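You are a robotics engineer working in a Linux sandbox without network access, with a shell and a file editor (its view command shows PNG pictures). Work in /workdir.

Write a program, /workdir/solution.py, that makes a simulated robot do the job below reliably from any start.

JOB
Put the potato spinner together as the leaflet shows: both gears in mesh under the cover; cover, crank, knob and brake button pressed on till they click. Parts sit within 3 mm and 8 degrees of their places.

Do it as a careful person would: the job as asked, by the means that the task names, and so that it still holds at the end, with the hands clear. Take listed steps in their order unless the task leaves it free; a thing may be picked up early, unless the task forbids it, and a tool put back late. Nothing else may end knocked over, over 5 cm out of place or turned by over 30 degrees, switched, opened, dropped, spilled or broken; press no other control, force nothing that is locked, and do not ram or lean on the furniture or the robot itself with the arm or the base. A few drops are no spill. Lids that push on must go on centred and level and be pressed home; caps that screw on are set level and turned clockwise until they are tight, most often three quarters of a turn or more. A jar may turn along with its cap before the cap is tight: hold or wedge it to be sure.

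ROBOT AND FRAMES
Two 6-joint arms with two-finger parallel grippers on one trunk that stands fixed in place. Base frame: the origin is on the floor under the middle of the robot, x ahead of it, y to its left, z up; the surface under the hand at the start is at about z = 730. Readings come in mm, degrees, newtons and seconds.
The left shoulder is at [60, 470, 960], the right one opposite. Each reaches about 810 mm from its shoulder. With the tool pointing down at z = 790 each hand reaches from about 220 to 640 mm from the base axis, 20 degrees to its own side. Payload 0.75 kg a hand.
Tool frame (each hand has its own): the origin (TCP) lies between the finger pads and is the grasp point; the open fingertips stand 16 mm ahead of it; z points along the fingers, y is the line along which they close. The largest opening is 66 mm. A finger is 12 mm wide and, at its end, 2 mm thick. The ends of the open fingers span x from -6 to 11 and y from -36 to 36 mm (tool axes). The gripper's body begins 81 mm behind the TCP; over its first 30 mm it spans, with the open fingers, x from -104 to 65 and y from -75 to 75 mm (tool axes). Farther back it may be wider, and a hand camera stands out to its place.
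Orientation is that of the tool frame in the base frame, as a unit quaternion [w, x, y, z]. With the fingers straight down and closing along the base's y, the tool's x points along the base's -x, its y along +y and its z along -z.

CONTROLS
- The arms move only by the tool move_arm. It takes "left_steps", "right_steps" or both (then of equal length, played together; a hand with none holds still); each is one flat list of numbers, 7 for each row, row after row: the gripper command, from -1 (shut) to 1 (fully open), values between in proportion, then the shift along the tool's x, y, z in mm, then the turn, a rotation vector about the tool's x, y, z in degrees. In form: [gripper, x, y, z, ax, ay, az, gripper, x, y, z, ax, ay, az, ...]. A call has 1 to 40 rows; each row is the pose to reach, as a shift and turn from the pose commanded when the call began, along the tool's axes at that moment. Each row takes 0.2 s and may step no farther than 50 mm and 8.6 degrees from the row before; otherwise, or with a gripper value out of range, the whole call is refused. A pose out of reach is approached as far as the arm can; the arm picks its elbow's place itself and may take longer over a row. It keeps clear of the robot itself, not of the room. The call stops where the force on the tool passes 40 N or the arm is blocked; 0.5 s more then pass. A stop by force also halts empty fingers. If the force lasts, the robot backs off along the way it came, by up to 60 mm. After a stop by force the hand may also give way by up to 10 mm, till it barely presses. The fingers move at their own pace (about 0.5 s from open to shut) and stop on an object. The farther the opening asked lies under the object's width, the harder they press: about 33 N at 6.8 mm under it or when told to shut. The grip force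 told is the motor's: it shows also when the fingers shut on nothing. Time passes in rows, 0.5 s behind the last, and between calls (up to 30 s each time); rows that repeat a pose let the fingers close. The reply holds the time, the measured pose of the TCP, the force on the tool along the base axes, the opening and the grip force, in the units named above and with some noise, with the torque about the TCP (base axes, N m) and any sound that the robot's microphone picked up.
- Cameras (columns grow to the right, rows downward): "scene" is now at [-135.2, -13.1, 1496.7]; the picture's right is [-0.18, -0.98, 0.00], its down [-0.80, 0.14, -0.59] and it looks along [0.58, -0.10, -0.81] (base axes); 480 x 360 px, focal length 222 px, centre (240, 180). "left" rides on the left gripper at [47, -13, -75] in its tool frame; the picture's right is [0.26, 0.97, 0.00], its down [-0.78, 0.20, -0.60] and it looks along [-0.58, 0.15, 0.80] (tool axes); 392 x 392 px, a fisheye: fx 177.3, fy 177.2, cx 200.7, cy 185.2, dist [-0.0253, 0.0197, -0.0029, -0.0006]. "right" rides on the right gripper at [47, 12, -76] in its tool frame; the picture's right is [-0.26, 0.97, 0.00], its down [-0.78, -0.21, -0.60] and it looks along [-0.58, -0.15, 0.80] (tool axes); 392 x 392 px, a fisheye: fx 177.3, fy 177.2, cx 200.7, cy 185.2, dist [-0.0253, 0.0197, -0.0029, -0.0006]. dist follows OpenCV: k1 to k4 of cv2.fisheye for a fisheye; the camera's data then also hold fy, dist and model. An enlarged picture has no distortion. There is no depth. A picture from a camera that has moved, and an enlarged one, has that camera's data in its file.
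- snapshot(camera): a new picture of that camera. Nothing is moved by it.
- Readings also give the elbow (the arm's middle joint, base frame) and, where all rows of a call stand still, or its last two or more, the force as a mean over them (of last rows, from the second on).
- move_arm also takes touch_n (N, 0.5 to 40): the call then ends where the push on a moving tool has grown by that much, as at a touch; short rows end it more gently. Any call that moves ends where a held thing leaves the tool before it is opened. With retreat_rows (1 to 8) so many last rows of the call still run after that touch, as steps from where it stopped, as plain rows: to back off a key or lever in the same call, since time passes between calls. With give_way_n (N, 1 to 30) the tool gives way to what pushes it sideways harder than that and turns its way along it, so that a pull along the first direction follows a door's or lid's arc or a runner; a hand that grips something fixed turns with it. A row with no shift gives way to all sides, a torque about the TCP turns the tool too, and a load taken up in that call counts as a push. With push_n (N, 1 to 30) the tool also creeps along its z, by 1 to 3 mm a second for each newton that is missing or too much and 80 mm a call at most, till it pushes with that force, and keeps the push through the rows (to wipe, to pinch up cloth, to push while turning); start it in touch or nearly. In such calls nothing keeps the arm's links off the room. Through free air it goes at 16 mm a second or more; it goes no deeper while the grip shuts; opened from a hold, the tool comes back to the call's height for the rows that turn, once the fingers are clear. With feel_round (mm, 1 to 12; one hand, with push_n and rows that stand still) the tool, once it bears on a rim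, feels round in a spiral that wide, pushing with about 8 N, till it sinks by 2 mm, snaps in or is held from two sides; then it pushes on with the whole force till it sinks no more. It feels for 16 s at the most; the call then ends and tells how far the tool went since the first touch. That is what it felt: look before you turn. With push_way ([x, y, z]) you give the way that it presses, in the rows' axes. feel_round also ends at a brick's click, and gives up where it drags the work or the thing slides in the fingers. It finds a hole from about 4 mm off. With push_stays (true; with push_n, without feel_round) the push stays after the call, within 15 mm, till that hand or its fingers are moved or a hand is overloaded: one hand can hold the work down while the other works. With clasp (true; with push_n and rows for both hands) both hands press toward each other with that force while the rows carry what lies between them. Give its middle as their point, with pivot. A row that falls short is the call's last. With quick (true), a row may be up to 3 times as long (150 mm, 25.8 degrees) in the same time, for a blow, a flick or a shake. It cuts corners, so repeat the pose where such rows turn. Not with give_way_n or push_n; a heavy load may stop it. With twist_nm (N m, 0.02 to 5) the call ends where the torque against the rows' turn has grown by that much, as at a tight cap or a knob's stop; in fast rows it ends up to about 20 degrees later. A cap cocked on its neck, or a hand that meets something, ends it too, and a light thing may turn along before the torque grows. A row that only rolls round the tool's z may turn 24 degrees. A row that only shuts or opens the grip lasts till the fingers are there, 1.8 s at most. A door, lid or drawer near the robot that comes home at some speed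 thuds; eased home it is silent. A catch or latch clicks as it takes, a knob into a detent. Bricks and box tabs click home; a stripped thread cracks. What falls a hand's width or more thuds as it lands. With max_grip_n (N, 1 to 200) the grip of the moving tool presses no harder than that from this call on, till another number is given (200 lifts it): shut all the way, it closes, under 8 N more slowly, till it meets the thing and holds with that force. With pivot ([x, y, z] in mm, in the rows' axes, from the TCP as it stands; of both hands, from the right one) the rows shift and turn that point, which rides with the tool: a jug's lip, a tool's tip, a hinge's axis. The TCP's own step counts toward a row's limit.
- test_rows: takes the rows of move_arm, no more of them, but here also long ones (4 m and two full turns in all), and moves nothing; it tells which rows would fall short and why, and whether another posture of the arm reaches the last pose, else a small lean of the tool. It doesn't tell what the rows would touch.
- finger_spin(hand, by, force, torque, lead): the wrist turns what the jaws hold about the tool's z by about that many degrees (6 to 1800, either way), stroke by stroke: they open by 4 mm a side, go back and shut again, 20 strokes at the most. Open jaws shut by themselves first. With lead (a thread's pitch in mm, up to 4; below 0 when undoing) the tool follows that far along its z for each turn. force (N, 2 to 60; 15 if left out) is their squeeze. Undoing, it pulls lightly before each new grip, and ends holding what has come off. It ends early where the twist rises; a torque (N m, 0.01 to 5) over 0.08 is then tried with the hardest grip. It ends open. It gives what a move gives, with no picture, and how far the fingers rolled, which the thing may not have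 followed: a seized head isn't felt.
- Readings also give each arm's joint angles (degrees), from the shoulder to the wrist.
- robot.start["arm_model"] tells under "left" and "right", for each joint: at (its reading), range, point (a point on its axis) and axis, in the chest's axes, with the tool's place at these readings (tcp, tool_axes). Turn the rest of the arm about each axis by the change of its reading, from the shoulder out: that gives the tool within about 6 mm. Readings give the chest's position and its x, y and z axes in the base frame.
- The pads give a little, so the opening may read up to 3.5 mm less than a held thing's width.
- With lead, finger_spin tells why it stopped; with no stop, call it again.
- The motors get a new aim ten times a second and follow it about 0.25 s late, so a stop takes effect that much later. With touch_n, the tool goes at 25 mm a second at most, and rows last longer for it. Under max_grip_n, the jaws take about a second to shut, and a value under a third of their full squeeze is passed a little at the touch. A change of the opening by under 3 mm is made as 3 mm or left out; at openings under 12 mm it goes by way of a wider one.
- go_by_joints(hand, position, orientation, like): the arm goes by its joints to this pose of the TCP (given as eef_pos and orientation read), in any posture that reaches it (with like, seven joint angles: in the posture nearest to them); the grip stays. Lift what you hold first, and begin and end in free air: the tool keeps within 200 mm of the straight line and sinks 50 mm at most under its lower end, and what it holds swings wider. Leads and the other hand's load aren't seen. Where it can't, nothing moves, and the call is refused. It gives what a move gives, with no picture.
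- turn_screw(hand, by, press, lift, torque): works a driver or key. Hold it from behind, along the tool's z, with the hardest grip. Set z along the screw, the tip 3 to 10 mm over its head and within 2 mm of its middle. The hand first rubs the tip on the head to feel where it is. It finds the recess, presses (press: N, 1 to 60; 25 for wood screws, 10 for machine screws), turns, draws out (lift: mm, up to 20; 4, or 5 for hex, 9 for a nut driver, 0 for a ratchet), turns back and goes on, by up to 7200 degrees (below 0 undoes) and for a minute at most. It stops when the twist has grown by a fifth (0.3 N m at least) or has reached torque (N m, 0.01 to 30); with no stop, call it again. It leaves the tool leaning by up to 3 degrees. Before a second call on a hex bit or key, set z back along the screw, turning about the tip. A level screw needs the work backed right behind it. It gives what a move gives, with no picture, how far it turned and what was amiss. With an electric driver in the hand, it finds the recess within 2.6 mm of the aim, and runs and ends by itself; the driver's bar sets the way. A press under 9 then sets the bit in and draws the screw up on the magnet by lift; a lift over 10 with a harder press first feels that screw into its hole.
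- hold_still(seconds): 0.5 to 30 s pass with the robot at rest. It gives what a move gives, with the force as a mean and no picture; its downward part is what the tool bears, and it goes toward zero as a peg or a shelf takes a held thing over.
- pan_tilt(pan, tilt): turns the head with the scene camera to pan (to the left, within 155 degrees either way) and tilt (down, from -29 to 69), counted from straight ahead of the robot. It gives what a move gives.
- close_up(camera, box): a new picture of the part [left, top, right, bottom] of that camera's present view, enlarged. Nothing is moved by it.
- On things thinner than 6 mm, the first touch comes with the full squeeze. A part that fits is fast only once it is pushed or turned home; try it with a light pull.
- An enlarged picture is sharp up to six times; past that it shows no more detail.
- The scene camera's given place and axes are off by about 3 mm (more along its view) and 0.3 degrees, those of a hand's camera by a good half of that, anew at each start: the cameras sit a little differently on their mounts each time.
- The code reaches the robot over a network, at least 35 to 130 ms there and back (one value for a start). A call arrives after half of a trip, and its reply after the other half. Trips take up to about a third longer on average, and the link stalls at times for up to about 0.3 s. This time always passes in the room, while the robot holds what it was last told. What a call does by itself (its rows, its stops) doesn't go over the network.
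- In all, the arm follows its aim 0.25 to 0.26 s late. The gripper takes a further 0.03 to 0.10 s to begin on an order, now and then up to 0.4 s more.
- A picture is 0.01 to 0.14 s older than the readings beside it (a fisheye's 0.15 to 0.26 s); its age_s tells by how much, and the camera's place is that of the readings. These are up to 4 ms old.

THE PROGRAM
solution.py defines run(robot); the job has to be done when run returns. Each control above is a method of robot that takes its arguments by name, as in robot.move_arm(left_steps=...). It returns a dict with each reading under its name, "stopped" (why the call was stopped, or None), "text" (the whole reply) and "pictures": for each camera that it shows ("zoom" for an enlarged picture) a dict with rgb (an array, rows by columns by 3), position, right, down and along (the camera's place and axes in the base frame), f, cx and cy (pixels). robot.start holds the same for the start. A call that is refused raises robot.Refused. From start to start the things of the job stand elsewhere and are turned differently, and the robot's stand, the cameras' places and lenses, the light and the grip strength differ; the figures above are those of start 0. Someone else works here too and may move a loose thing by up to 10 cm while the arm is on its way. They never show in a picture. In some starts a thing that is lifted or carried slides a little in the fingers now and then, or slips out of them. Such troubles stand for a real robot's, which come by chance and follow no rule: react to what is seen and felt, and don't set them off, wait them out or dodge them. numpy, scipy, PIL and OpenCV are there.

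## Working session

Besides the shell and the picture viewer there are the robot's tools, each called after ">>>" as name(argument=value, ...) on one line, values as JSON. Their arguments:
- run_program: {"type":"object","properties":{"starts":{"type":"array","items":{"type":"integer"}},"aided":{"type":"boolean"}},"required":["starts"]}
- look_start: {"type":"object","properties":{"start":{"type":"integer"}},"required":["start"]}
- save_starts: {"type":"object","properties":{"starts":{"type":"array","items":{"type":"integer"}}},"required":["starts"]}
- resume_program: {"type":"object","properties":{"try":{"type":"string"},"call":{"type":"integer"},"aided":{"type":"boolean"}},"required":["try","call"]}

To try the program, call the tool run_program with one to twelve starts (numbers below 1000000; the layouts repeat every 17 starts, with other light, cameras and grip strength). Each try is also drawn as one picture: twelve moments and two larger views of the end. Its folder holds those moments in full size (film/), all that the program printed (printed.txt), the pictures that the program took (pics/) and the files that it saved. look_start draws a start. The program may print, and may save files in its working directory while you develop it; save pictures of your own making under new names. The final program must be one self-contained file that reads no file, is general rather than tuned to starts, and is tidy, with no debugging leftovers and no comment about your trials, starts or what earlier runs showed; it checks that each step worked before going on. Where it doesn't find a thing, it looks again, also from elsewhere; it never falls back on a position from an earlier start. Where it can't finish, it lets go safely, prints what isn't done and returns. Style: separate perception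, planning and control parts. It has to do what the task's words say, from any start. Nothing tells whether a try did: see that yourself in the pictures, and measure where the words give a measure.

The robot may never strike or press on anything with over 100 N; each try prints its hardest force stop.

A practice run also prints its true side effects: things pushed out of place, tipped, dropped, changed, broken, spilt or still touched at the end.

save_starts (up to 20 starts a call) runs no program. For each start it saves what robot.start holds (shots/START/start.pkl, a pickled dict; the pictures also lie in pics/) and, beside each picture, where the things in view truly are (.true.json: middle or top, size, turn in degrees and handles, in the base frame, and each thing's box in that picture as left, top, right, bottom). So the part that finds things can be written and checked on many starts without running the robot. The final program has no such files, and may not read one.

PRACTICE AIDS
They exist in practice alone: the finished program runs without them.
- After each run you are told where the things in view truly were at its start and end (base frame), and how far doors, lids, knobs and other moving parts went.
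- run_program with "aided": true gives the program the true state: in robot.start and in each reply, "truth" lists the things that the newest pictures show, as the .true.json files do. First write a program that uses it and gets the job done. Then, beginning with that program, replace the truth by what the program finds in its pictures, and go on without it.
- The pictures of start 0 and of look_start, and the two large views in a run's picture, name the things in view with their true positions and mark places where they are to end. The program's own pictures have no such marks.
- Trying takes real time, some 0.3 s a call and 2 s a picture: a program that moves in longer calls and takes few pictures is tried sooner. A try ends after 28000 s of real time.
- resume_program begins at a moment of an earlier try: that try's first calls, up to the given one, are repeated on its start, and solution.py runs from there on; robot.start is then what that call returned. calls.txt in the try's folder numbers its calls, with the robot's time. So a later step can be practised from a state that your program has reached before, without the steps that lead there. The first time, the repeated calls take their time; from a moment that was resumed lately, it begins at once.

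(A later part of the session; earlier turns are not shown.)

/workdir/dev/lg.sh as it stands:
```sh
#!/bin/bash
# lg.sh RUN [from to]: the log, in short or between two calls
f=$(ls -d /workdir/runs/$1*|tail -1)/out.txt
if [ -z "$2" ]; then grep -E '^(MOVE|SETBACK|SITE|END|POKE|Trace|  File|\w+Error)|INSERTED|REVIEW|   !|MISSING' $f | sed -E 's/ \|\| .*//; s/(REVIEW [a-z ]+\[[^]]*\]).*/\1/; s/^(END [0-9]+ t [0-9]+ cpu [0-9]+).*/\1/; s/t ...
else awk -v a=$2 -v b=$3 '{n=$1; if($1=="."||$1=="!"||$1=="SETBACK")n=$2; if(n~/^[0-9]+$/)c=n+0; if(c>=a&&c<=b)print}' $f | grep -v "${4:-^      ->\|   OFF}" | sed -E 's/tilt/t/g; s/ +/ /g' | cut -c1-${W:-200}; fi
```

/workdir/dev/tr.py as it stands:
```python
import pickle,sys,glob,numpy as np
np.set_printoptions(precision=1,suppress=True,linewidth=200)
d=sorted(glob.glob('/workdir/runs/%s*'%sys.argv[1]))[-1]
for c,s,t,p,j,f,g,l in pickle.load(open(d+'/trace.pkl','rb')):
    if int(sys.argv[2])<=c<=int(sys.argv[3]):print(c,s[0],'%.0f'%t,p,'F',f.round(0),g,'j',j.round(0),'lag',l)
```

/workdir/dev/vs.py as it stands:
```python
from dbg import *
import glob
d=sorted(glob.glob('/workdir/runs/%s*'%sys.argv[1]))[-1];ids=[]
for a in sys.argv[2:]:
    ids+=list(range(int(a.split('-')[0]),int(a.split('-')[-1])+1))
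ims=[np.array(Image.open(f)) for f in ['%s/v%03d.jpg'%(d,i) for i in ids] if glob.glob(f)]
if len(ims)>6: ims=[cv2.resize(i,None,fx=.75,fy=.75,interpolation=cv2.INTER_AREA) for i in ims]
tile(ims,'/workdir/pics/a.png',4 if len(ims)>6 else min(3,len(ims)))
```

>>> run_program(starts=[0,1,3,5,7,8,9,10,11,12,13,14], aided=true)

```text
start 0: the program ran to its end; ended at 1168 s after 974 calls; force stops 0; side effects: none; picture: runs/030_start0/film.png
truly, at the start (base frame, mm): spinner bowl middle [490.0, 43.0, 777.0], turned -91.0 degrees; spinner basket middle [523.0, 249.0, 782.0], turned 83.0 degrees; spinner lid middle [472.0, -266.0, 749.0], turned -7.0 degrees; small gear middle [261.0, -9.0, 738.0], turned 25.0 degrees; large gear middle [300.0, 86.0, 747.0], turned -168.0 degrees; gear cover middle [292.0, 229.0, 742.0], turned 146.0 degrees; spinner crank middle [327.0, -10.0, 744.0], turned 74.0 degrees; crank knob middle [297.0, -224.0, 743.0], turned 121.0 degrees; brake button middle [309.0, -133.0, 742.0], turned -158.0 degrees; yellow silk gerbera middle [335.0, -512.0, 759.0], turned 106.0 degrees
truly, at the end (base frame, mm): spinner bowl middle [438.0, -38.0, 777.0], turned -178.0 degrees; spinner basket middle [438.0, -38.0, 793.0], turned 9.0 degrees; spinner lid middle [439.0, -38.0, 835.0], turned 97.0 degrees; large gear middle [433.0, 8.0, 849.0], turned -173.0 degrees; gear cover middle [435.0, -8.0, 841.0], turned 97.0 degrees; spinner crank middle [430.0, 29.0, 868.0], turned 97.0 degrees; crank knob middle [427.0, 55.0, 882.0], turned -76.0 degrees; brake button middle [502.0, -42.0, 841.0], turned -112.0 degrees; yellow silk gerbera middle [335.0, -512.0, 759.0], turned 106.0 degrees; wooden flower rest middle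 [390.0, -542.0, 746.0], turned -90.0 degrees; yellow silk gerbera middle [445.0, -512.0, 759.0], turned 106.0 degrees; yellow silk gerbera middle [280.0, -572.0, 759.0], turned -74.0 degrees; yellow silk gerbera middle [390.0, -572.0, 759.0], turned -74.0 degrees; yellow silk gerbera middle [500.0, -572.0, 759.0], turned -74.0 degrees; marble foot middle [400.0, -785.0, 745.0], turned 0.0 degrees
The spinner is together.

start 1: the program ran to its end; ended at 1480 s after 1176 calls; force stops 0; side effects: none; picture: runs/030_start1/film.png
truly, at the start (base frame, mm): spinner bowl middle [471.0, 127.0, 777.0], turned -173.0 degrees; spinner basket middle [466.0, 387.0, 782.0], turned -101.0 degrees; spinner lid middle [415.0, -139.0, 749.0], turned 107.0 degrees; small gear middle [221.0, 50.0, 738.0], turned 173.0 degrees; large gear middle [269.0, 260.0, 747.0], turned 61.0 degrees; gear cover middle [247.0, 430.0, 742.0], turned -96.0 degrees; spinner crank middle [254.0, -166.0, 744.0], turned 90.0 degrees; crank knob middle [282.0, 84.0, 743.0], turned -81.0 degrees; brake button middle [236.0, -77.0, 742.0], turned 115.0 degrees; yellow silk gerbera middle [335.0, -362.0, 759.0], turned 106.0 degrees; yellow silk gerbera middle [445.0, -362.0, 759.0], turned 106.0 degrees; wooden flower rest middle [390.0, -392.0, 746.0], turned -90.0 degrees; spinner leaflet middle [691.0, 171.0, 863.0], turned -91.0 degrees; yellow silk gerbera middle [280.0, -422.0, 759.0], turned -74.0 degrees; yellow silk gerbera middle [390.0, -422.0, 759.0], turned -74.0 degrees
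truly, at the end (base frame, mm): spinner bowl middle [327.0, 61.0, 777.0], turned 96.0 degrees; spinner basket middle [327.0, 61.0, 793.0], turned -60.0 degrees; spinner lid middle [327.0, 60.0, 835.0], turned 31.0 degrees; large gear middle [367.0, 84.0, 849.0], turned 118.0 degrees; gear cover middle [353.0, 75.0, 841.0], turned 31.0 degrees; spinner crank middle [386.0, 94.0, 868.0], turned 28.0 degrees; crank knob middle [408.0, 106.0, 882.0], turned -119.0 degrees; brake button middle [349.0, 0.0, 841.0], turned -9.0 degrees; yellow silk gerbera middle [280.0, -422.0, 759.0], turned -74.0 degrees; yellow silk gerbera middle [390.0, -422.0, 759.0], turned -74.0 degrees; wooden flower rest middle [390.0, -392.0, 746.0], turned -90.0 degrees; yellow silk gerbera middle [500.0, -422.0, 759.0], turned -74.0 degrees; yellow silk gerbera middle [335.0, -362.0, 759.0], turned 106.0 degrees; marble foot middle [400.0, -635.0, 745.0], turned 0.0 degrees; yellow silk gerbera middle [445.0, -362.0, 759.0], turned 106.0 degrees; glass flower tube middle [330.0, -778.0, 785.0], turned -90.0 degrees
Setback: the small gear has slipped in the fingers.
Setback: the crank has slipped in the fingers.
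The spinner is together.

start 3: the program ran to its end; ended at 1149 s after 883 calls; force stops 0; side effects: none; picture: runs/030_start3/film.png
truly, at the start (base frame, mm): spinner bowl middle [452.0, 112.0, 777.0], turned 102.0 degrees; spinner basket middle [487.0, 378.0, 782.0], turned 125.0 degrees; spinner lid middle [462.0, -144.0, 749.0], turned -96.0 degrees; small gear middle [247.0, -98.0, 738.0], turned -44.0 degrees; large gear middle [273.0, 96.0, 747.0], turned 93.0 degrees; gear cover middle [231.0, 267.0, 742.0], turned 86.0 degrees; spinner crank middle [310.0, -76.0, 744.0], turned 109.0 degrees; crank knob middle [321.0, -231.0, 743.0], turned -9.0 degrees; brake button middle [305.0, 246.0, 742.0], turned 177.0 degrees; yellow silk gerbera middle [335.0, -412.0, 759.0], turned 106.0 degrees; yellow silk gerbera middle [445.0, -412.0, 759.0], turned 106.0 degrees; spinner leaflet middle [715.0, 68.0, 863.0], turned -91.0 degrees; wooden flower rest middle [390.0, -442.0, 746.0], turned -90.0 degrees
truly, at the end (base frame, mm): spinner bowl middle [336.0, 53.0, 777.0], turned 69.0 degrees; spinner basket middle [337.0, 53.0, 793.0], turned 140.0 degrees; spinner lid middle [338.0, 53.0, 835.0], turned 50.0 degrees; large gear middle [367.0, 88.0, 849.0], turned 141.0 degrees; gear cover middle [358.0, 76.0, 841.0], turned 50.0 degrees; spinner crank middle [396.0, -274.0, 744.0], turned 164.0 degrees; crank knob middle [321.0, -231.0, 743.0], turned -9.0 degrees; brake button middle [305.0, 246.0, 742.0], turned 177.0 degrees; yellow silk gerbera middle [280.0, -472.0, 759.0], turned -74.0 degrees; yellow silk gerbera middle [390.0, -472.0, 759.0], turned -74.0 degrees; wooden flower rest middle [390.0, -442.0, 746.0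], turned -90.0 degrees; yellow silk gerbera middle [335.0, -412.0, 759.0], turned 106.0 degrees; yellow silk gerbera middle [500.0, -472.0, 759.0], turned -74.0 degrees; yellow silk gerbera middle [450.0, -415.0, 759.0], turned -102.0 degrees; marble foot middle [400.0, -685.0, 745.0], turned 0.0 degrees; glass flower tube middle [330.0, -828.0, 785.0], turned -90.0 degrees
Setback: the large gear is not where it was.
Setback: the fingers do not get round the crank.
Setback: the fingers do not get round the crank.
Setback: the fingers do not get round the crank.
Setback: the fingers do not get round the crank.
Setback: the fingers do not get round the crank.
Setback: the fingers do not get round the crank.
Giving up: the fingers do not get round the crank.
Not done: the crank is not on; the knob is not on; the brake button is not on.

start 5: the program ran to its end; ended at 1247 s after 998 calls; force stops 0; side effects: none; picture: runs/030_start5/film.png
truly, at the start (base frame, mm): spinner bowl middle [596.0, 103.0, 777.0], turned -89.0 degrees; spinner basket middle [615.0, 367.0, 782.0], turned -10.0 degrees; spinner lid middle [654.0, -156.0, 749.0], turned -90.0 degrees; small gear middle [414.0, -150.0, 738.0], turned 76.0 degrees; large gear middle [406.0, 105.0, 747.0], turned 157.0 degrees; gear cover middle [454.0, 336.0, 742.0], turned 100.0 degrees; spinner crank middle [490.0, -65.0, 744.0], turned -153.0 degrees; crank knob middle [510.0, -258.0, 743.0], turned -93.0 degrees; brake button middle [497.0, -162.0, 742.0], turned -177.0 degrees; yellow silk gerbera middle [485.0, -412.0, 759.0], turned 106.0 degrees; yellow silk gerbera middle [595.0, -412.0, 759.0], turned 106.0 degrees; wooden flower rest middle [540.0, -442.0, 746.0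], turned -90.0 degrees; yellow silk gerbera middle [430.0, -472.0, 759.0], turned -74.0 degrees
truly, at the end (base frame, mm): spinner bowl middle [446.0, 8.0, 777.0], turned -151.0 degrees; spinner basket middle [447.0, 8.0, 793.0], turned -91.0 degrees; spinner lid middle [448.0, 8.0, 835.0], turned -90.0 degrees; large gear middle [448.0, -38.0, 849.0], turned -176.0 degrees; gear cover middle [448.0, -22.0, 841.0], turned -92.0 degrees; spinner crank middle [450.0, -59.0, 868.0], turned -86.0 degrees; crank knob middle [452.0, -85.0, 882.0], turned 150.0 degrees; brake button middle [386.0, 20.0, 841.0], turned 81.0 degrees; yellow silk gerbera middle [430.0, -472.0, 759.0], turned -74.0 degrees; yellow silk gerbera middle [485.0, -412.0, 759.0], turned 106.0 degrees; yellow silk gerbera middle [540.0, -472.0, 759.0], turned -74.0 degrees; wooden flower rest middle [540.0, -442.0, 746.0], turned -90.0 degrees; yellow silk gerbera middle [595.0, -412.0, 759.0], turned 106.0 degrees; marble foot middle [550.0, -685.0, 745.0], turned 0.0 degrees; glass flower tube middle [420.0, -828.0, 785.0], turned -90.0 degrees; yellow silk gerbera middle [650.0, -472.0, 759.0], turned -74.0 degrees
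The spinner is together.

start 7: the program ran to its end; ended at 1422 s after 1132 calls; force stops 0; side effects: spin knob on the floor; picture: runs/030_start7/film.png
truly, at the start (base frame, mm): spinner bowl middle [578.0, 76.0, 777.0], turned -86.0 degrees; spinner basket middle [573.0, 362.0, 782.0], turned -93.0 degrees; spinner lid middle [540.0, -177.0, 749.0], turned -168.0 degrees; small gear middle [569.0, 219.0, 738.0], turned 133.0 degrees; large gear middle [422.0, 133.0, 747.0], turned -178.0 degrees; gear cover middle [374.0, 268.0, 742.0], turned 130.0 degrees; spinner crank middle [334.0, -143.0, 744.0], turned -52.0 degrees; crank knob middle [348.0, 55.0, 743.0], turned -95.0 degrees; brake button middle [304.0, 166.0, 742.0], turned 21.0 degrees; yellow silk gerbera middle [435.0, -412.0, 759.0], turned 106.0 degrees; yellow silk gerbera middle [545.0, -412.0, 759.0], turned 106.0 degrees
truly, at the end (base frame, mm): spinner bowl middle [393.0, 19.0, 777.0], turned -173.0 degrees; spinner basket middle [393.0, 19.0, 793.0], turned 145.0 degrees; spinner lid middle [394.0, 20.0, 835.0], turned -119.0 degrees; gear cover middle [380.0, -7.0, 841.0], turned -121.0 degrees; spinner crank middle [365.0, -39.0, 868.0], turned -111.0 degrees; brake button middle [304.0, 166.0, 742.0], turned 21.0 degrees; yellow silk gerbera middle [380.0, -472.0, 759.0], turned -74.0 degrees; yellow silk gerbera middle [490.0, -472.0, 759.0], turned -74.0 degrees; yellow silk gerbera middle [435.0, -412.0, 759.0], turned 106.0 degrees; wooden flower rest middle [490.0, -442.0, 746.0], turned -90.0 degrees; yellow silk gerbera middle [545.0, -412.0, 759.0], turned 106.0 degrees; marble foot middle [500.0, -685.0, 745.0], turned 0.0 degrees; yellow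 silk gerbera middle [600.0, -472.0, 759.0], turned -74.0 degrees; glass flower tube middle [370.0, -828.0, 785.0], turned -90.0 degrees; glass flower tube middle [430.0, -828.0, 785.0], turned -90.0 degrees
Setback: the knob is not on its seat.
Setback: the knob is nowhere to be seen.
Setback: the knob is nowhere to be seen.
Setback: the knob is nowhere to be seen.
Setback: the knob is nowhere to be seen.
Setback: the knob is nowhere to be seen.
Giving up: the knob is nowhere to be seen.
Not done: the knob is not on; the brake button is not on.

start 8: the program ran to its end; ended at 1237 s after 1031 calls; force stops 0; side effects: none; picture: runs/030_start8/film.png
truly, at the start (base frame, mm): spinner bowl middle [505.0, 115.0, 777.0], turned -104.0 degrees; spinner basket middle [520.0, 369.0, 782.0], turned 6.0 degrees; spinner lid middle [596.0, -163.0, 749.0], turned -88.0 degrees; small gear middle [273.0, 110.0, 738.0], turned -77.0 degrees; large gear middle [304.0, 196.0, 747.0], turned -96.0 degrees; gear cover middle [324.0, 307.0, 742.0], turned 87.0 degrees; spinner crank middle [412.0, -183.0, 744.0], turned -66.0 degrees; crank knob middle [428.0, -37.0, 743.0], turned -75.0 degrees; brake button middle [298.0, 29.0, 742.0], turned 136.0 degrees; yellow silk gerbera middle [385.0, -412.0, 759.0], turned 106.0 degrees
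truly, at the end (base frame, mm): spinner bowl middle [401.0, 0.0, 777.0], turned 163.0 degrees; spinner basket middle [402.0, 0.0, 793.0], turned 20.0 degrees; spinner lid middle [403.0, -1.0, 835.0], turned -69.0 degrees; large gear middle [419.0, -43.0, 849.0], turned 24.0 degrees; gear cover middle [414.0, -29.0, 841.0], turned -68.0 degrees; spinner crank middle [428.0, -63.0, 868.0], turned -66.0 degrees; crank knob middle [438.0, -87.0, 882.0], turned 159.0 degrees; brake button middle [341.0, -12.0, 841.0], turned 135.0 degrees; yellow silk gerbera middle [330.0, -472.0, 759.0], turned -74.0 degrees; yellow silk gerbera middle [440.0, -472.0, 759.0], turned -74.0 degrees; yellow silk gerbera middle [385.0, -412.0, 759.0], turned 106.0 degrees; wooden flower rest middle [440.0, -442.0, 746.0], turned -90.0 degrees; yellow silk gerbera middle [495.0, -412.0, 759.0], turned 106.0 degrees; yellow silk gerbera middle [550.0, -472.0, 759.0], turned -74.0 degrees; marble foot middle [450.0, -685.0, 745.0], turned 0.0 degrees; glass flower tube middle [320.0, -828.0, 785.0], turned -90.0 degrees
Setback: the cover has fallen out of the fingers.
The spinner is together.

start 9: the program ran to its end; ended at 1873 s after 1506 calls; force stops 0; side effects: none; picture: runs/030_start9/film.png
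truly, at the start (base frame, mm): spinner bowl middle [507.0, 53.0, 777.0], turned -19.0 degrees; spinner basket middle [542.0, 287.0, 782.0], turned -88.0 degrees; spinner lid middle [531.0, -196.0, 749.0], turned -91.0 degrees; small gear middle [314.0, -341.0, 738.0], turned -12.0 degrees; large gear middle [313.0, 159.0, 747.0], turned -49.0 degrees; gear cover middle [320.0, 302.0, 742.0], turned -151.0 degrees; spinner crank middle [341.0, -154.0, 744.0], turned -105.0 degrees; crank knob middle [348.0, 42.0, 743.0], turned 100.0 degrees; brake button middle [362.0, -277.0, 742.0], turned -96.0 degrees; yellow silk gerbera middle [385.0, -462.0, 759.0], turned 106.0 degrees; yellow silk gerbera middle [495.0, -462.0, 759.0], turned 106.0 degrees; wooden flower rest middle [440.0, -492.0, 746.0], turned -90.0 degrees
truly, at the end (base frame, mm): spinner bowl middle [420.0, 6.0, 777.0], turned -108.0 degrees; spinner basket middle [421.0, 7.0, 793.0], turned 89.0 degrees; spinner lid middle [421.0, 8.0, 835.0], turned -1.0 degrees; large gear middle [467.0, 7.0, 849.0], turned -90.0 degrees; gear cover middle [451.0, 6.0, 841.0], turned 5.0 degrees; spinner crank middle [489.0, 7.0, 868.0], turned 0.0 degrees; crank knob middle [514.0, 7.0, 882.0], turned 137.0 degrees; brake button middle [408.0, -54.0, 841.0], turned 137.0 degrees; yellow silk gerbera middle [330.0, -522.0, 759.0], turned -74.0 degrees; yellow silk gerbera middle [385.0, -462.0, 759.0], turned 106.0 degrees; yellow silk gerbera middle [440.0, -522.0, 759.0], turned -74.0 degrees; wooden flower rest middle [440.0, -492.0, 746.0], turned -90.0 degrees; yellow silk gerbera middle [495.0, -462.0, 759.0], turned 106.0 degrees; yellow silk gerbera middle [550.0, -522.0, 759.0], turned -74.0 degrees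; marble foot middle [450.0, -735.0, 745.0], turned 0.0 degrees
Setback: the fingers do not get round the basket.
Setback: the crank does not go on.
Setback: the crank does not go on.
The spinner is together.

start 10: the program ran to its end; ended at 1404 s after 1131 calls; force stops 0; side effects: none; picture: runs/030_start10/film.png
truly, at the start (base frame, mm): spinner bowl middle [586.0, 109.0, 777.0], turned 85.0 degrees; spinner basket middle [566.0, 357.0, 782.0], turned 178.0 degrees; spinner lid middle [540.0, -123.0, 749.0], turned 93.0 degrees; small gear middle [342.0, -143.0, 738.0], turned -140.0 degrees; large gear middle [421.0, 238.0, 747.0], turned -109.0 degrees; gear cover middle [373.0, 374.0, 742.0], turned 136.0 degrees; spinner crank middle [438.0, 92.0, 744.0], turned -71.0 degrees; crank knob middle [379.0, 87.0, 743.0], turned 53.0 degrees; brake button middle [381.0, 19.0, 742.0], turned 7.0 degrees; yellow silk gerbera middle [435.0, -412.0, 759.0], turned 106.0 degrees
truly, at the end (base frame, mm): spinner bowl middle [381.0, 41.0, 777.0], turned -32.0 degrees; spinner basket middle [381.0, 41.0, 793.0], turned 108.0 degrees; spinner lid middle [381.0, 42.0, 835.0], turned 106.0 degrees; gear cover middle [373.0, 71.0, 841.0], turned 106.0 degrees; spinner crank middle [366.0, 108.0, 868.0], turned 98.0 degrees; crank knob middle [360.0, 118.0, 882.0], turned -141.0 degrees; brake button middle [395.0, -207.0, 742.0], turned 63.0 degrees; yellow silk gerbera middle [380.0, -472.0, 759.0], turned -74.0 degrees; yellow silk gerbera middle [490.0, -472.0, 759.0], turned -74.0 degrees; yellow silk gerbera middle [435.0, -412.0, 759.0], turned 106.0 degrees; wooden flower rest middle [490.0, -442.0, 746.0], turned -90.0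 degrees; yellow silk gerbera middle [545.0, -412.0, 759.0], turned 106.0 degrees; marble foot middle [500.0, -685.0, 745.0], turned 0.0 degrees; yellow silk gerbera middle [600.0, -472.0, 759.0], turned -74.0 degrees; glass flower tube middle [370.0, -828.0, 785.0], turned -90.0 degrees; glass flower tube middle [430.0, -828.0, 785.0], turned -90.0 degrees
Setback: the fingers do not get round the crank.
Setback: the knob is not on its seat.
Setback: the knob is nowhere to be seen.
Setback: the knob is nowhere to be seen.
Setback: the knob is nowhere to be seen.
Setback: the knob is nowhere to be seen.
Setback: the knob is nowhere to be seen.
Giving up: the knob is nowhere to be seen.
Not done: the knob is not on; the brake button is not on.

start 11: the program ran to its end; ended at 1193 s after 981 calls; force stops 0; side effects: none; picture: runs/030_start11/film.png
truly, at the start (base frame, mm): spinner bowl middle [473.0, 72.0, 777.0], turned -92.0 degrees; spinner basket middle [515.0, 314.0, 782.0], turned -133.0 degrees; spinner lid middle [473.0, -140.0, 749.0], turned -92.0 degrees; small gear middle [321.0, -181.0, 738.0], turned 8.0 degrees; large gear middle [313.0, 115.0, 747.0], turned 143.0 degrees; gear cover middle [305.0, 332.0, 742.0], turned -44.0 degrees; spinner crank middle [298.0, -53.0, 744.0], turned 154.0 degrees; crank knob middle [328.0, -241.0, 743.0], turned 8.0 degrees; brake button middle [544.0, -337.0, 742.0], turned -100.0 degrees; yellow silk gerbera middle [385.0, -462.0, 759.0], turned 106.0 degrees; yellow silk gerbera middle [495.0, -462.0, 759.0], turned 106.0 degrees; wooden flower rest middle [440.0, -492.0, 746.0], turned -90.0 degrees
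truly, at the end (base frame, mm): spinner bowl middle [342.0, 47.0, 777.0], turned -146.0 degrees; spinner basket middle [343.0, 47.0, 793.0], turned -139.0 degrees; spinner lid middle [342.0, 46.0, 835.0], turned 42.0 degrees; large gear middle [377.0, 76.0, 849.0], turned -143.0 degrees; gear cover middle [365.0, 66.0, 841.0], turned 44.0 degrees; spinner crank middle [394.0, 89.0, 868.0], turned 38.0 degrees; crank knob middle [414.0, 105.0, 882.0], turned -108.0 degrees; brake button middle [374.0, -8.0, 841.0], turned 51.0 degrees; yellow silk gerbera middle [330.0, -522.0, 759.0], turned -74.0 degrees; yellow silk gerbera middle [385.0, -462.0, 759.0], turned 106.0 degrees; yellow silk gerbera middle [440.0, -522.0, 759.0], turned -74.0 degrees; wooden flower rest middle [440.0, -492.0, 746.0], turned -90.0 degrees; yellow silk gerbera middle [495.0, -462.0, 759.0], turned 106.0 degrees; yellow silk gerbera middle [550.0, -522.0, 759.0], turned -74.0 degrees; marble foot middle [450.0, -735.0, 745.0], turned 0.0 degrees
The spinner is together.

start 12: the program ran to its end; ended at 1093 s after 895 calls; force stops 0; side effects: none; picture: runs/030_start12/film.png
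truly, at the start (base frame, mm): spinner bowl middle [494.0, 43.0, 777.0], turned -16.0 degrees; spinner basket middle [541.0, 292.0, 782.0], turned -173.0 degrees; spinner lid middle [547.0, -232.0, 749.0], turned -11.0 degrees; small gear middle [250.0, 91.0, 738.0], turned 13.0 degrees; large gear middle [273.0, 229.0, 747.0], turned -75.0 degrees; gear cover middle [280.0, 346.0, 742.0], turned -150.0 degrees; spinner crank middle [316.0, -205.0, 744.0], turned 37.0 degrees; crank knob middle [316.0, 7.0, 743.0], turned -144.0 degrees; brake button middle [306.0, 114.0, 742.0], turned 27.0 degrees; yellow silk gerbera middle [385.0, -462.0, 759.0], turned 106.0 degrees; yellow silk gerbera middle [495.0, -462.0, 759.0], turned 106.0 degrees
truly, at the end (base frame, mm): spinner bowl middle [378.0, -34.0, 777.0], turned -119.0 degrees; spinner basket middle [378.0, -34.0, 793.0], turned -109.0 degrees; spinner lid middle [379.0, -35.0, 835.0], turned 160.0 degrees; gear cover middle [351.0, -23.0, 841.0], turned 164.0 degrees; spinner crank middle [315.0, -11.0, 868.0], turned 158.0 degrees; crank knob middle [292.0, -1.0, 882.0], turned -53.0 degrees; brake button middle [411.0, 19.0, 841.0], turned 12.0 degrees; yellow silk gerbera middle [330.0, -522.0, 759.0], turned -74.0 degrees; yellow silk gerbera middle [385.0, -462.0, 759.0], turned 106.0 degrees; yellow silk gerbera middle [440.0, -522.0, 759.0], turned -74.0 degrees; wooden flower rest middle [440.0, -492.0, 746.0], turned -90.0 degrees; yellow silk gerbera middle [495.0, -462.0, 759.0], turned 106.0 degrees; yellow silk gerbera middle [550.0, -522.0, 759.0], turned -74.0 degrees; marble foot middle [450.0, -735.0, 745.0], turned 0.0 degrees
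The spinner is together.

start 13: the program ran to its end; ended at 1247 s after 1013 calls; force stops 0; side effects: none; picture: runs/030_start13/film.png
truly, at the start (base frame, mm): spinner bowl middle [572.0, -8.0, 777.0], turned -83.0 degrees; spinner basket middle [555.0, 221.0, 782.0], turned -102.0 degrees; spinner lid middle [577.0, -226.0, 749.0], turned 93.0 degrees; small gear middle [420.0, 16.0, 738.0], turned 101.0 degrees; large gear middle [378.0, 100.0, 747.0], turned -89.0 degrees; gear cover middle [367.0, 256.0, 742.0], turned 18.0 degrees; spinner crank middle [382.0, -116.0, 744.0], turned 78.0 degrees; crank knob middle [379.0, -286.0, 743.0], turned 174.0 degrees; brake button middle [395.0, -357.0, 742.0], turned -48.0 degrees; yellow silk gerbera middle [435.0, -512.0, 759.0], turned 106.0 degrees; yellow silk gerbera middle [545.0, -512.0, 759.0], turned 106.0 degrees
truly, at the end (base frame, mm): spinner bowl middle [413.0, -9.0, 777.0], turned -66.0 degrees; spinner basket middle [414.0, -9.0, 793.0], turned -110.0 degrees; spinner lid middle [415.0, -9.0, 835.0], turned 68.0 degrees; large gear middle [433.0, 34.0, 849.0], turned 67.0 degrees; gear cover middle [427.0, 19.0, 841.0], turned 70.0 degrees; spinner crank middle [441.0, 54.0, 868.0], turned 67.0 degrees; crank knob middle [451.0, 77.0, 882.0], turned -89.0 degrees; brake button middle [468.0, -43.0, 841.0], turned -130.0 degrees; yellow silk gerbera middle [435.0, -512.0, 759.0], turned 106.0 degrees; yellow silk gerbera middle [380.0, -572.0, 759.0], turned -74.0 degrees; wooden flower rest middle [490.0, -542.0, 746.0], turned -90.0 degrees; yellow silk gerbera middle [490.0, -572.0, 759.0], turned -74.0 degrees; yellow silk gerbera middle [545.0, -512.0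, 759.0], turned 106.0 degrees; yellow silk gerbera middle [600.0, -572.0, 759.0], turned -74.0 degrees
The spinner is together.

start 14: the program ran to its end; ended at 1257 s after 1047 calls; force stops 0; side effects: none; picture: runs/030_start14/film.png
truly, at the start (base frame, mm): spinner bowl middle [558.0, 82.0, 777.0], turned -128.0 degrees; spinner basket middle [591.0, 338.0, 782.0], turned -161.0 degrees; spinner lid middle [593.0, -210.0, 749.0], turned -100.0 degrees; small gear middle [443.0, -162.0, 738.0], turned -163.0 degrees; large gear middle [352.0, 92.0, 747.0], turned 41.0 degrees; gear cover middle [382.0, 290.0, 742.0], turned 169.0 degrees; spinner crank middle [425.0, -290.0, 744.0], turned -5.0 degrees; crank knob middle [410.0, -79.0, 743.0], turned 179.0 degrees; brake button middle [328.0, -65.0, 742.0], turned -50.0 degrees; yellow silk gerbera middle [435.0, -462.0, 759.0], turned 106.0 degrees; yellow silk gerbera middle [545.0, -462.0, 759.0], turned 106.0 degrees
truly, at the end (base frame, mm): spinner bowl middle [401.0, 77.0, 777.0], turned 168.0 degrees; spinner basket middle [401.0, 77.0, 793.0], turned 108.0 degrees; spinner lid middle [401.0, 78.0, 835.0], turned 19.0 degrees; gear cover middle [430.0, 87.0, 841.0], turned 21.0 degrees; spinner crank middle [465.0, 99.0, 868.0], turned 18.0 degrees; crank knob middle [489.0, 106.0, 882.0], turned -89.0 degrees; brake button middle [409.0, 15.0, 841.0], turned -136.0 degrees; yellow silk gerbera middle [380.0, -522.0, 759.0], turned -74.0 degrees; yellow silk gerbera middle [435.0, -462.0, 759.0], turned 106.0 degrees; yellow silk gerbera middle [490.0, -522.0, 759.0], turned -74.0 degrees; wooden flower rest middle [490.0, -492.0, 746.0], turned -90.0 degrees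; yellow silk gerbera middle [545.0, -462.0, 759.0], turned 106.0 degrees; yellow silk gerbera middle [600.0, -522.0, 759.0], turned -74.0 degrees; marble foot middle [500.0, -735.0, 745.0], turned 0.0 degrees
The spinner is together.
```

```bash
cd /workdir; for s in 0 1 3 5 7 8 9 10 11 12 13 14; do echo "== $s"; dev/lg.sh 030_start$s\$ 2>/dev/null; done 2>/dev/null | head -0; sed -i 's|/workdir/runs/$1\*|/workdir/runs/$1|' dev/lg.sh; sed -i "s|'/workdir/runs/%s\*'|'/workdir/runs/%s'|" dev/tr.py dev/vs.py; for s in 3 7 10; do echo "== $s"; dev/lg.sh 030_start$s; done
```

```text
== 3
SITE [330. 50.] 50.0
MOVE small gear right final w33 0.3 [249.6 -99.2 750.8] t [-10.1 -0.4] yaw 2.0 > [ 294.7 -164.7 748.1] t [ 7. -7.] yaw 135.0
MOVE large gear left final w20 1.6 [269. 95.5 758.4] t [-0.5 0.1] yaw 1.5 > [326.3 344.2 757.5] t [ 0. -0.] yaw 150.0
SETBACK 116 the large gear is not where it was
SITE [330. 50.] 50.0
MOVE large gear left final w20 1.2 [296. 166.3 757.5] t [ 0. -0.] yaw 179.0 > [326.3 344.2 757.5] t [ 0. -0.] yaw 150.0
MOVE crank right final w26 0.2 [320.2 -96.5 750.1] t [0.1 0.1] yaw 125.1 > [ 421.7 -275.4 749. ] t [ 0. -0.] yaw 180.0
MOVE bowl left final w3 0.2 [360.1 128.6 819.5] t [ 5.8 -0.7] yaw -96.9 > [261.8 109.2 817.9] t [ 4.6 -3.8] yaw -130.0
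MOVE basket left final w23 0.0 [482.2 383.9 802.8] t [-0.2 0.4] yaw -145.7 > [332.2 51.1 813. ] t [0. 0.] yaw -130.0
 INSERTED basket [ 0.1 -0.9 -0.1 -0.2 -0. 0.3]
 REVIEW basket [ 0. 0. 1.8 -0.3 0.1 -0. ]
MOVE lid right final w10 0.2 [470.1 -86.2 763.5] t [-0.2 0.1] yaw -5.9 > [301.2 8.5 849. ] t [ 0. -0.] yaw 140.3
 INSERTED lid [ 0.3 1.5 -2.3 -0.5 -1.3 -0.3]
 REVIEW lid [ 0. 0. -0. -0.1 0.2 0. ]
MOVE small gear right final w33 0.9 [ 295.8 -163. 748.1] t [ 2.6 -9.6] yaw 105.2 > [338.6 54.6 850.1] t [4. 9.1] yaw -113.9
 INSERTED small gear [ 0.1 0.8 2.7 0.1 -0.1 0.4]
 REVIEW small gear [-1.6 -1.8 4.1 -0.5 0.3 0.3]
MOVE large gear left final w20 0.3 [329.8 342.6 758. ] t [-8.6 5. ] yaw 149.9 > [368.2 93.7 860.2] t [-6.3 -7.7] yaw -129.2
 INSERTED large gear [ 0.7 -1. 0.8 -0.1 0. 0.6]
 REVIEW large gear [ 0.2 -0.1 1.2 -0.1 -0.4 1.1]
MOVE cover left stop w28 5.7 [233.9 305.2 762.9] t [-18.5 2.5] yaw 172.9 > [375.4 332. 763.6] t [-13.9 -13.9] yaw -135.0
MOVE cover left final w53 0.0 [424. 278.3 751. ] t [ 0. -0.] yaw 134.9 > [336.7 54. 850. ] t [-0. -0.] yaw 50.5
 INSERTED cover [ 0.1 0.1 1.6 -0.1 -1.6 0.8]
 REVIEW cover [-0.1 0.3 0.8 -0.5 0.2 0.2]
POKE cover left 0.0023256749847545065
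 ! 700 l [349. 68. 868.] F [-4. 6. 23.] heard: snap
MOVE crank right final w26 2.7 [ 424.7 -277.7 750.6] t [-24.9 14.3] yaw -29.8 > [361.3 86.7 874.8] t [23. 17.1] yaw -143.4
SETBACK 728 the fingers do not get round the crank
MOVE crank right final w26 3.2 [ 422.9 -276.8 750.6] t [-25.2 14.6] yaw -29.8 > [364.4 88.8 874.4] t [23. 17.1] yaw -143.4
SETBACK 755 the fingers do not get round the crank
MOVE crank right final w26 3.8 [ 423. -277. 750.1] t [-25.1 14.5] yaw -29.9 > [364.3 88.6 874.6] t [23. 17.1] yaw -143.3
SETBACK 782 the fingers do not get round the crank
MOVE crank right final w26 3.0 [ 422.5 -277. 750.7] t [-25. 14.5] yaw -29.9 > [364. 88.8 874.7] t [23. 17.1] yaw -143.4
SETBACK 813 the fingers do not get round the crank
MOVE crank right final w26 3.4 [ 422.8 -276. 750.6] t [-27.9 7.6] yaw -14.8 > [364.9 88.2 874.8] t [17.8 22.5] yaw -128.3
SETBACK 843 the fingers do not get round the crank
MOVE crank right final w26 3.9 [ 425. -278.8 749. ] t [-24.9 14.4] yaw 150.0 > [361.3 87.5 872.8] t [22.9 17.2] yaw 37.0
SETBACK 876 the fingers do not get round the crank
END 883 t 1149 cpu 43
== 7
SITE [400. 20.] -120.00000000000001
MOVE large gear left final w20 0.0 [429.1 134.2 758.8] t [0.2 0.2] yaw 170.0 > [490.4 223.6 757.5] t [ 0. -0.] yaw 105.0
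MOVE crank right final w26 0.0 [ 322.6 -122.3 749.6] t [ 0.5 -0.1] yaw -50.8 > [ 370. -172.4 749. ] t [-0. -0.] yaw 90.0
MOVE knob left final w27 0.0 [349.3 67.9 757. ] t [-0.7 -3.7] yaw 86.3 > [452.6 295.8 754.7] t [3.5 2. ] yaw -150.0
MOVE bowl left final w3 0.1 [499.9 130.9 819.3] t [ 4.9 -3.5] yaw -121.1 > [446.4 97.4 817.9] t [-3. -5.2] yaw 150.0
MOVE basket left final w23 0.3 [573.6 367.4 803.1] t [0.6 9.9] yaw -93.4 > [399.6 20.1 814.1] t [ 8.6 -5. ] yaw 150.0
 INSERTED basket [0.1 0.7 0.7 0.8 0.5 0.2]
 REVIEW basket [ 0. 0. 0.8 -0.2 0.3 -0. ]
MOVE lid right final w49 7.8 [ 594.6 -159.9 766.1] t [27.8 6.9] yaw -166.4 > [422.9 62.9 851.6] t [14.2 24.9] yaw -119.8
 INSERTED lid [-0.2 0.7 -0.5 0.1 0. -0.3]
 REVIEW lid [ 0. 0. -1.4 0.1 -0. -0. ]
MOVE small gear left final w33 0.3 [569.7 224.4 748.1] t [ 8.4 -5.3] yaw 147.9 > [395.3 23.7 850.1] t [ 9.6 -2.4] yaw 165.9
 INSERTED small gear [ 0.8 -0.5 2.5 -0.1 -0.4 0.2]
 REVIEW small gear [-1.9 -0.1 3.7 -0.2 0.6 -0.9]
MOVE large gear left final w20 0.6 [491.8 223.8 758.6] t [ 0. -9.9] yaw 90.1 > [377.4 -21.5 860.8] t [ 5.1 -8.5] yaw 121.1
 INSERTED large gear [ 1.2 -1.1 1.6 -0.1 -0.1 0.9]
 REVIEW large gear [-0.5 -0.3 2.5 -0. 0.3 3.2]
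MOVE cover left final w53 0.6 [401.6 246.4 751.6] t [-7.1 7.4] yaw 133.5 > [400. 18.9 850.5] t [-4.8 -8.7] yaw -119.0
 INSERTED cover [ 0.5 -1. 2.5 -2.4 0.2 0. ]
 REVIEW cover [-1. -0.3 1.7 0. 0.5 -1.2]
POKE cover right 0.36068998584338047
 ! 660 r [388. 8. 872.] F [-5. -6. 22.] heard: snap
MOVE crank right final w26 0.6 [ 367.1 -174.3 749. ] t [ 0. -0.] yaw 103.4 > [373.4 -16.7 873.2] t [-0. 0.] yaw -99.7
 INSERTED crank [ 0.7 1.1 2.5 -0.5 0.2 0.2]
 REVIEW crank [ 0.2 -0.2 1.8 0.4 -0.2 -0.1]
POKE crank right 0.12953514120569848
 ! 763 r [377. -14. 889.] F [ 1. -0. 24.] heard: snap
MOVE knob left final w27 4.5 [447.8 290.6 752.7] t [34.4 20.1] yaw -149.7 > [347.4 -55.6 901.6] t [ 33.4 -15.4] yaw -24.8
 INSERTED knob [-1. -1. 15.5 -0.7 -0.2 -0.3]
 INSERTED knob [-2. -1.7 15.2 -0.6 0.1 -0.4]
 INSERTED knob [ 0.6 -1.3 14.2 -0.7 -0.2 2.6]
 INSERTED knob [-0.4 -1.7 15.9 -0.9 -0.4 -3.2]
 INSERTED knob [-1.3 -3.5 -1. -0.6 -0.5 -0.4]
 ! 991 l [348. -72. 907.] F [ 2. -8. -3.] heard: thud
 ! 992 l [347. -70. 913.] F [ 0. -0. -4.] heard: thud, thud, thud, thud
 REVIEW knob [-1.7 -1.3 0.6 0. -0.5 -0. ]
SETBACK 998 the knob is not on its seat
 MISSING knob knob [553, -1032] y40 t0 z0
SETBACK 1019 the knob is nowhere to be seen
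 MISSING knob knob [553, -1032] y40 t0 z0
SETBACK 1044 the knob is nowhere to be seen
 MISSING knob knob [553, -1032] y40 t0 z0
SETBACK 1070 the knob is nowhere to be seen
 MISSING knob knob [553, -1032] y40 t0 z0
SETBACK 1097 the knob is nowhere to be seen
 MISSING knob knob [553, -1032] y40 t0 z0
SETBACK 1126 the knob is nowhere to be seen
END 1132 t 1422 cpu 61
== 10
SITE [390. 40.] 110.0
MOVE crank left stop w8 4.9 [448.4 68.8 763.6] t [9.5 2.8] yaw -161.2 > [357.8 186.9 763.1] t [-8.6 -5. ] yaw 30.0
SETBACK 78 the fingers do not get round the crank
SITE [390. 40.] 110.0
MOVE crank left stop w8 5.1 [447.2 66.4 763.9] t [9.8 3.1] yaw -161.1 > [357.8 186.9 763.1] t [-8.6 -5. ] yaw 30.0
MOVE crank left final w26 0.5 [380.8 144.5 749.5] t [-5. 8.6] yaw 120.1 > [376.1 272.8 749.5] t [-8.6 5. ] yaw 150.0
MOVE knob left final w27 1.6 [374.2 78.9 757. ] t [ 8.6 10.4] yaw -129.5 > [357.8 190.6 754.8] t [ -3.6 -13.4] yaw 75.0
MOVE brake button right final w24 0.4 [383.7 18.2 759.6] t [5.3 8.8] yaw -120.1 > [ 400.2 -210.4 758.1] t [-5. 8.6] yaw -60.0
MOVE bowl left final w3 0.3 [502.4 142.4 819.9] t [ 5.1 -2.4] yaw -110.1 > [449.2 108.2 817.9] t [-3.8 -4.6] yaw 140.0
MOVE basket left final w23 0.0 [566.1 355.5 802. ] t [-0. -0.] yaw 57.7 > [388.9 40.9 813. ] t [-0. 0.] yaw -10.0
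 INSERTED basket [ 0.4 -1. -0.3 -0.3 0.2 -0. ]
 REVIEW basket [ 0. 0. 1.9 -0.3 0.3 -0. ]
MOVE lid right final w10 0.4 [ 548.3 -178.8 763.8] t [9.5 0.6] yaw -177.9 > [408. -14.9 850.1] t [9.4 3.4] yaw -160.3
 INSERTED lid [ 1.2 0.3 -1.3 0.3 0. 0.2]
 REVIEW lid [ 0. 0. -0.7 0.3 -0.1 0. ]
MOVE small gear right final w33 1.4 [ 346.7 -149.6 750.1] t [-8.1 17.9] yaw 113.4 > [391.1 34.6 849.6] t [-2. 19.5] yaw 95.8
 INSERTED small gear [-0.2 1. 2.4 0.2 -0.3 0.3]
 REVIEW small gear [-2.1 0.1 3.4 -0.3 0.5 0.3]
MOVE large gear left final w20 0.0 [424.2 239. 758.5] t [ 0.3 -0.2] yaw -109.8 > [373.6 83.8 859.7] t [-0. -0.] yaw 20.5
 INSERTED large gear [ 0.5 -0.5 0.4 -0.6 0.2 0.1]
 REVIEW large gear [0.2 0.3 0.9 0. 0.2 0.5]
MOVE cover left final w53 0.3 [398.2 354.6 750.9] t [-0.2 -0.1] yaw 135.5 > [389.7 37.9 850. ] t [ 0. -0.] yaw 109.9
 INSERTED cover [-0.2 0.6 3.1 1.2 0. 0.8]
 REVIEW cover [-0. 0.2 0.9 -0.2 -0.3 0.2]
POKE cover left 0.004294400095893354
 ! 762 l [385. 56. 869.] F [ 2. -2. 23.] heard: snap
MOVE crank left final w26 0.1 [375.5 275.5 749. ] t [ 0. -0.] yaw 150.6 > [374.9 78.7 873.2] t [-0. 0.] yaw 110.3
 INSERTED crank [ 0.4 -0.9 1.7 0.1 -0.2 -0.1]
 REVIEW crank [ 0.3 -0. 1.4 -0.3 -1. 0.2]
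POKE crank left 0.0025864413253091733
 ! 868 l [377. 78. 886.] F [-0. 0. 25.] heard: snap
MOVE knob left final w27 4.5 [358.6 197.1 752.7] t [-10.2 -38.5] yaw 75.2 > [350.5 121.8 901.1] t [36.7 3.4] yaw 5.4
 INSERTED knob [ 2.4 0.9 12.1 1.2 0.8 0.1]
 INSERTED knob [ 1.3 -1.1 -1. -0.2 -0.4 -0. ]
 REVIEW knob [-1.2 -3.6 -0.1 0. -0.2 0. ]
SETBACK 985 the knob is not on its seat
 MISSING knob knob [360, 118] y-141 t2 z865
SETBACK 1010 the knob is nowhere to be seen
 MISSING knob knob [360, 118] y-141 t2 z865
SETBACK 1038 the knob is nowhere to be seen
 MISSING knob knob [360, 118] y-141 t2 z865
SETBACK 1066 the knob is nowhere to be seen
 MISSING knob knob [360, 118] y-141 t2 z865
SETBACK 1094 the knob is nowhere to be seen
 MISSING knob knob [360, 118] y-141 t2 z865
SETBACK 1125 the knob is nowhere to be seen
END 1131 t 1404 cpu 76
```

```bash
cd /workdir && dev/lg.sh 030_start7 865 1000 '^      ->\|   OFF\|^      \. ' | cut -c1-260; W=330 dev/lg.sh 030_start10 900 990 '^      ->\|   OFF\|^      \. '
```

```text
873 l held knob v138 score 0.75 n 402 [356.7 -69.8 882. ] t [0.1 0.6] yaw 154.8 d [-0.1 -0.6 0.2 -0.1 0. -0. ] gap 25.2
 INSERTED knob [-2. -1.7 15.2 -0.6 0.1 -0.4]
892 l sight lid v139 score 0.77 n 249 share 0.32 [403.2 19. 828.4] t [0.1 0.1] yaw -119.3 d [ 0.1 0.1 0.3 -0. 0. -0.4]
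893 l sight crank v140 score 0.81 n 19 share 0.04 [378.4 -33.4 856. ] t [-1.4 0.8] yaw -121.6 d [-1.8 -6.2 -0. -0.2 -0.3 -3.7]
894 l held knob v141 score 0.75 n 403 [357.9 -67.7 894.6] t [-0.3 0.2] yaw 155.2 d [ 0.1 -0. 0.1 -0.1 -0. -0. ] gap 25.2
908 l held knob v142 score 0.75 n 401 [354.7 -73.8 881.4] t [-0.3 0.7] yaw 157.8 d [ 0. 0.2 -0.1 0.1 0.1 -0. ] gap 25.2
 INSERTED knob [ 0.6 -1.3 14.2 -0.7 -0.2 2.6]
929 l sight lid v143 score 0.75 n 251 share 0.32 [403.7 19.5 828.3] t [ 0. -0.] yaw -119.0 d [ 0.4 0.6 -0.2 0.1 -0.1 0.4]
930 l sight crank v144 score 0.38 n 25 share 0.05 [378.3 -35.1 855.8] t [-2.5 1.2] yaw -120.3 d [-0.9 -2.1 -0. -0.5 -0.9 1. ]
931 l held knob v145 score 0.75 n 405 [354. -72.9 894.8] t [0.1 0.4] yaw 155.6 d [ 0. 0.3 0.2 -0. -0.1 -0. ] gap 25.2
946 l held knob v146 score 0.76 n 403 [354.6 -73.9 882.7] t [-0.4 1. ] yaw 152.0 d [-0.2 -0.2 0.1 -0.1 0.1 -0. ] gap 25.2
 INSERTED knob [-0.4 -1.7 15.9 -0.9 -0.4 -3.2]
963 l sight lid v147 score 0.74 n 247 share 0.32 [403.6 19.6 828.1] t [0.1 0. ] yaw -119.1 d [-0.2 0.1 -0.3 -0.1 0.1 -0. ]
964 l sight crank v148 score 0.32 n 28 share 0.06 [379.9 -40.4 855.4] t [-1.5 0.8] yaw -118.1 d [ 0.9 -7.5 -0.3 -0.1 -0. 3.2]
965 l held knob v149 score 0.76 n 401 [354.4 -72.5 894.1] t [0.1 0.3] yaw 155.1 d [ 0.3 0.2 -0.7 0. -0. -0. ] gap 25.2
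985 l held knob v150 score 0.75 n 403 [353.5 -75.6 865.8] t [-0.5 0.6] yaw 154.9 d [-0.1 -0.1 0.4 -0.1 -0. -0. ] gap 25.2
 INSERTED knob [-1.3 -3.5 -1. -0.6 -0.5 -0.4]
 ! 991 l [348. -72. 907.] F [ 2. -8. -3.] heard: thud
 ! 992 l [347. -70. 913.] F [ 0. -0. -4.] heard: thud, thud, thud, thud
996 l sight lid v151 score 0.47 n 282 share 1.00 [401.1 17.6 827.2] t [-0.5 -0.3] yaw -118.5 d [-2.6 -2. -1.1 0.3 -0.6 0.6]
997 l sight crank v152 score 0.31 n 169 share 0.54 [378. -39.1 852.2] t [-2. 0.5] yaw -122.6 d [ 1.3 -3.8 -1.8 -0. 0.1 -1.9]
998 l sight knob v153 score 0.15 n 363 share 1.00 [351.1 -76.1 865.3] t [-1.1 -0.4] yaw -120.7 d [-1.7 -1.3 0.6 0. -0.5 0. ]
 REVIEW knob [-1.7 -1.3 0.6 0. -0.5 -0. ] bowl [393, 19] y-173 t0 z730 | basket [393, 19] y145 t0 z741 | lid [394, 20] y-119 t0 z816 | small gear [394, 19] y139 t0 z832 | large gear [372, -20] y159 t0
SETBACK 998 the knob is not on its seat || bowl [393, 19] y-173 t0 z730 | basket [393, 19] y145 t0 z741 | lid [394, 20] y-119 t0 z816 | small gear [394, 19] y139 t0 z832 | large gear [372, -20] y159 t
916 l held knob v150 score 0.72 n 415 [351. 165.6 763.6] t [13.8 55.4] yaw -111.5 d [-0.6 0.4 0.2 -0. -0. 0.3] gap 25.3
919 l held knob v151 score 0.71 n 402 [358. 125.4 935.2] t [-0.8 0.8] yaw -174.6 d [ 0.1 -0.9 -1. -0.4 -0.6 -0. ] gap 25.3
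926 l sight lid v152 score 0.75 n 260 share 0.49 [389.3 36. 827.9] t [0.7 0. ] yaw 109.9 d [-0.6 -0.2 -1.3 0.2 -0. 0.2]
927 l sight crank v153 score 0.84 n 31 share 0.06 [374.2 78.6 856.7] t [ 1.6 -1. ] yaw 109.4 d [-0.1 -0.5 0.9 0.4 1.7 -1.2]
928 l held knob v154 score 0.68 n 405 [359.3 122.8 895.4] t [-0.5 0.6] yaw -174.4 d [ 0.4 -0.1 -0.5 -0.4 -0.2 -0. ] gap 25.3
938 l held knob v155 score 0.68 n 435 [361.6 122.7 881.2] t [ 0.8 -1.2] yaw -174.5 d [-0.5 0.2 0.3 0.8 1.3 0. ] gap 25.3
 INSERTED knob [ 2.4 0.9 12.1 1.2 0.8 0.1]
955 l sight lid v156 score 0.75 n 266 share 0.49 [390. 35.2 828.7] t [0.6 0. ] yaw 110.0 d [-0.2 -0.3 0.4 0. 0. 0.1]
956 l sight crank v157 score 0.63 n 11 share 0.02 [379.8 74.1 856.5] t [ 1.6 -1. ] yaw 114.1 d [ 5.5 -3.9 -0.8 0. -0.1 4.6]
957 l held knob v158 score 0.66 n 432 [359.1 122.2 896.3] t [-0.3 0.2] yaw -174.5 d [-0.2 0.4 -0.5 0.2 0. -0. ] gap 25.3
974 l held knob v159 score 0.68 n 444 [362.7 114.8 867.9] t [-0.4 0.2] yaw -174.6 d [-0.3 -0.1 0.5 -0.1 0.6 -0. ] gap 25.3
 INSERTED knob [ 1.3 -1.1 -1. -0.2 -0.4 -0. ]
983 l sight lid v160 score 0.62 n 457 share 0.88 [385.1 39.6 829.7] t [ 0.2 -0.2] yaw 105.1 d [-5.3 4.6 0.8 0.2 -0.4 -4.9]
984 l sight crank v161 score 0.64 n 296 share 0.64 [373.1 85. 856.4] t [0.6 0.7] yaw 97.1 d [ -4.6 5.6 -1. -2.1 -0.5 -12.1]
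985 l sight knob v162 score 0.32 n 394 share 1.00 [366.3 127.2 867.1] t [0.4 0.6] yaw 97.1 d [-1.2 -3.6 -0.1 0. -0.2 -0. ]
 REVIEW knob [-1.2 -3.6 -0.1 0. -0.2 0. ] bowl [381, 41] y-32 t0 z730 | basket [381, 41] y108 t1 z740 | lid [381, 42] y106 t0 z816 | small gear [381, 41] y-156 t1 z832 | large gear [369, 86] y8 t2 z831 | cover [373, 71] y106 t0 z829 | crank [366, 108] y98 t2 z852 | knob [360, 118] y-141 t2 z865
SETBACK 985 the knob is not on its seat || bowl [381, 41] y-32 t0 z730 | basket [381, 41] y108 t1 z740 | lid [381, 42] y106 t0 z816 | small gear [381, 41] y-156 t1 z832 | large gear [369, 86] y8 t2 z831 | cover [373, 71] y106 t0 z829 | crank [366, 108] y98 t2 z852 | knob [360, 118] y-141 t2 z865 | brake button [395, -207] y63 t0
988 LOOK v163 t 1139 cpu 58
989 scene recognise knob v164 score 0.45 n 22 share 0.23 [461.7 141.2 740.6] t [56.4 8.3] yaw -171.3
 MISSING knob knob [360, 118] y-141 t2 z865
```

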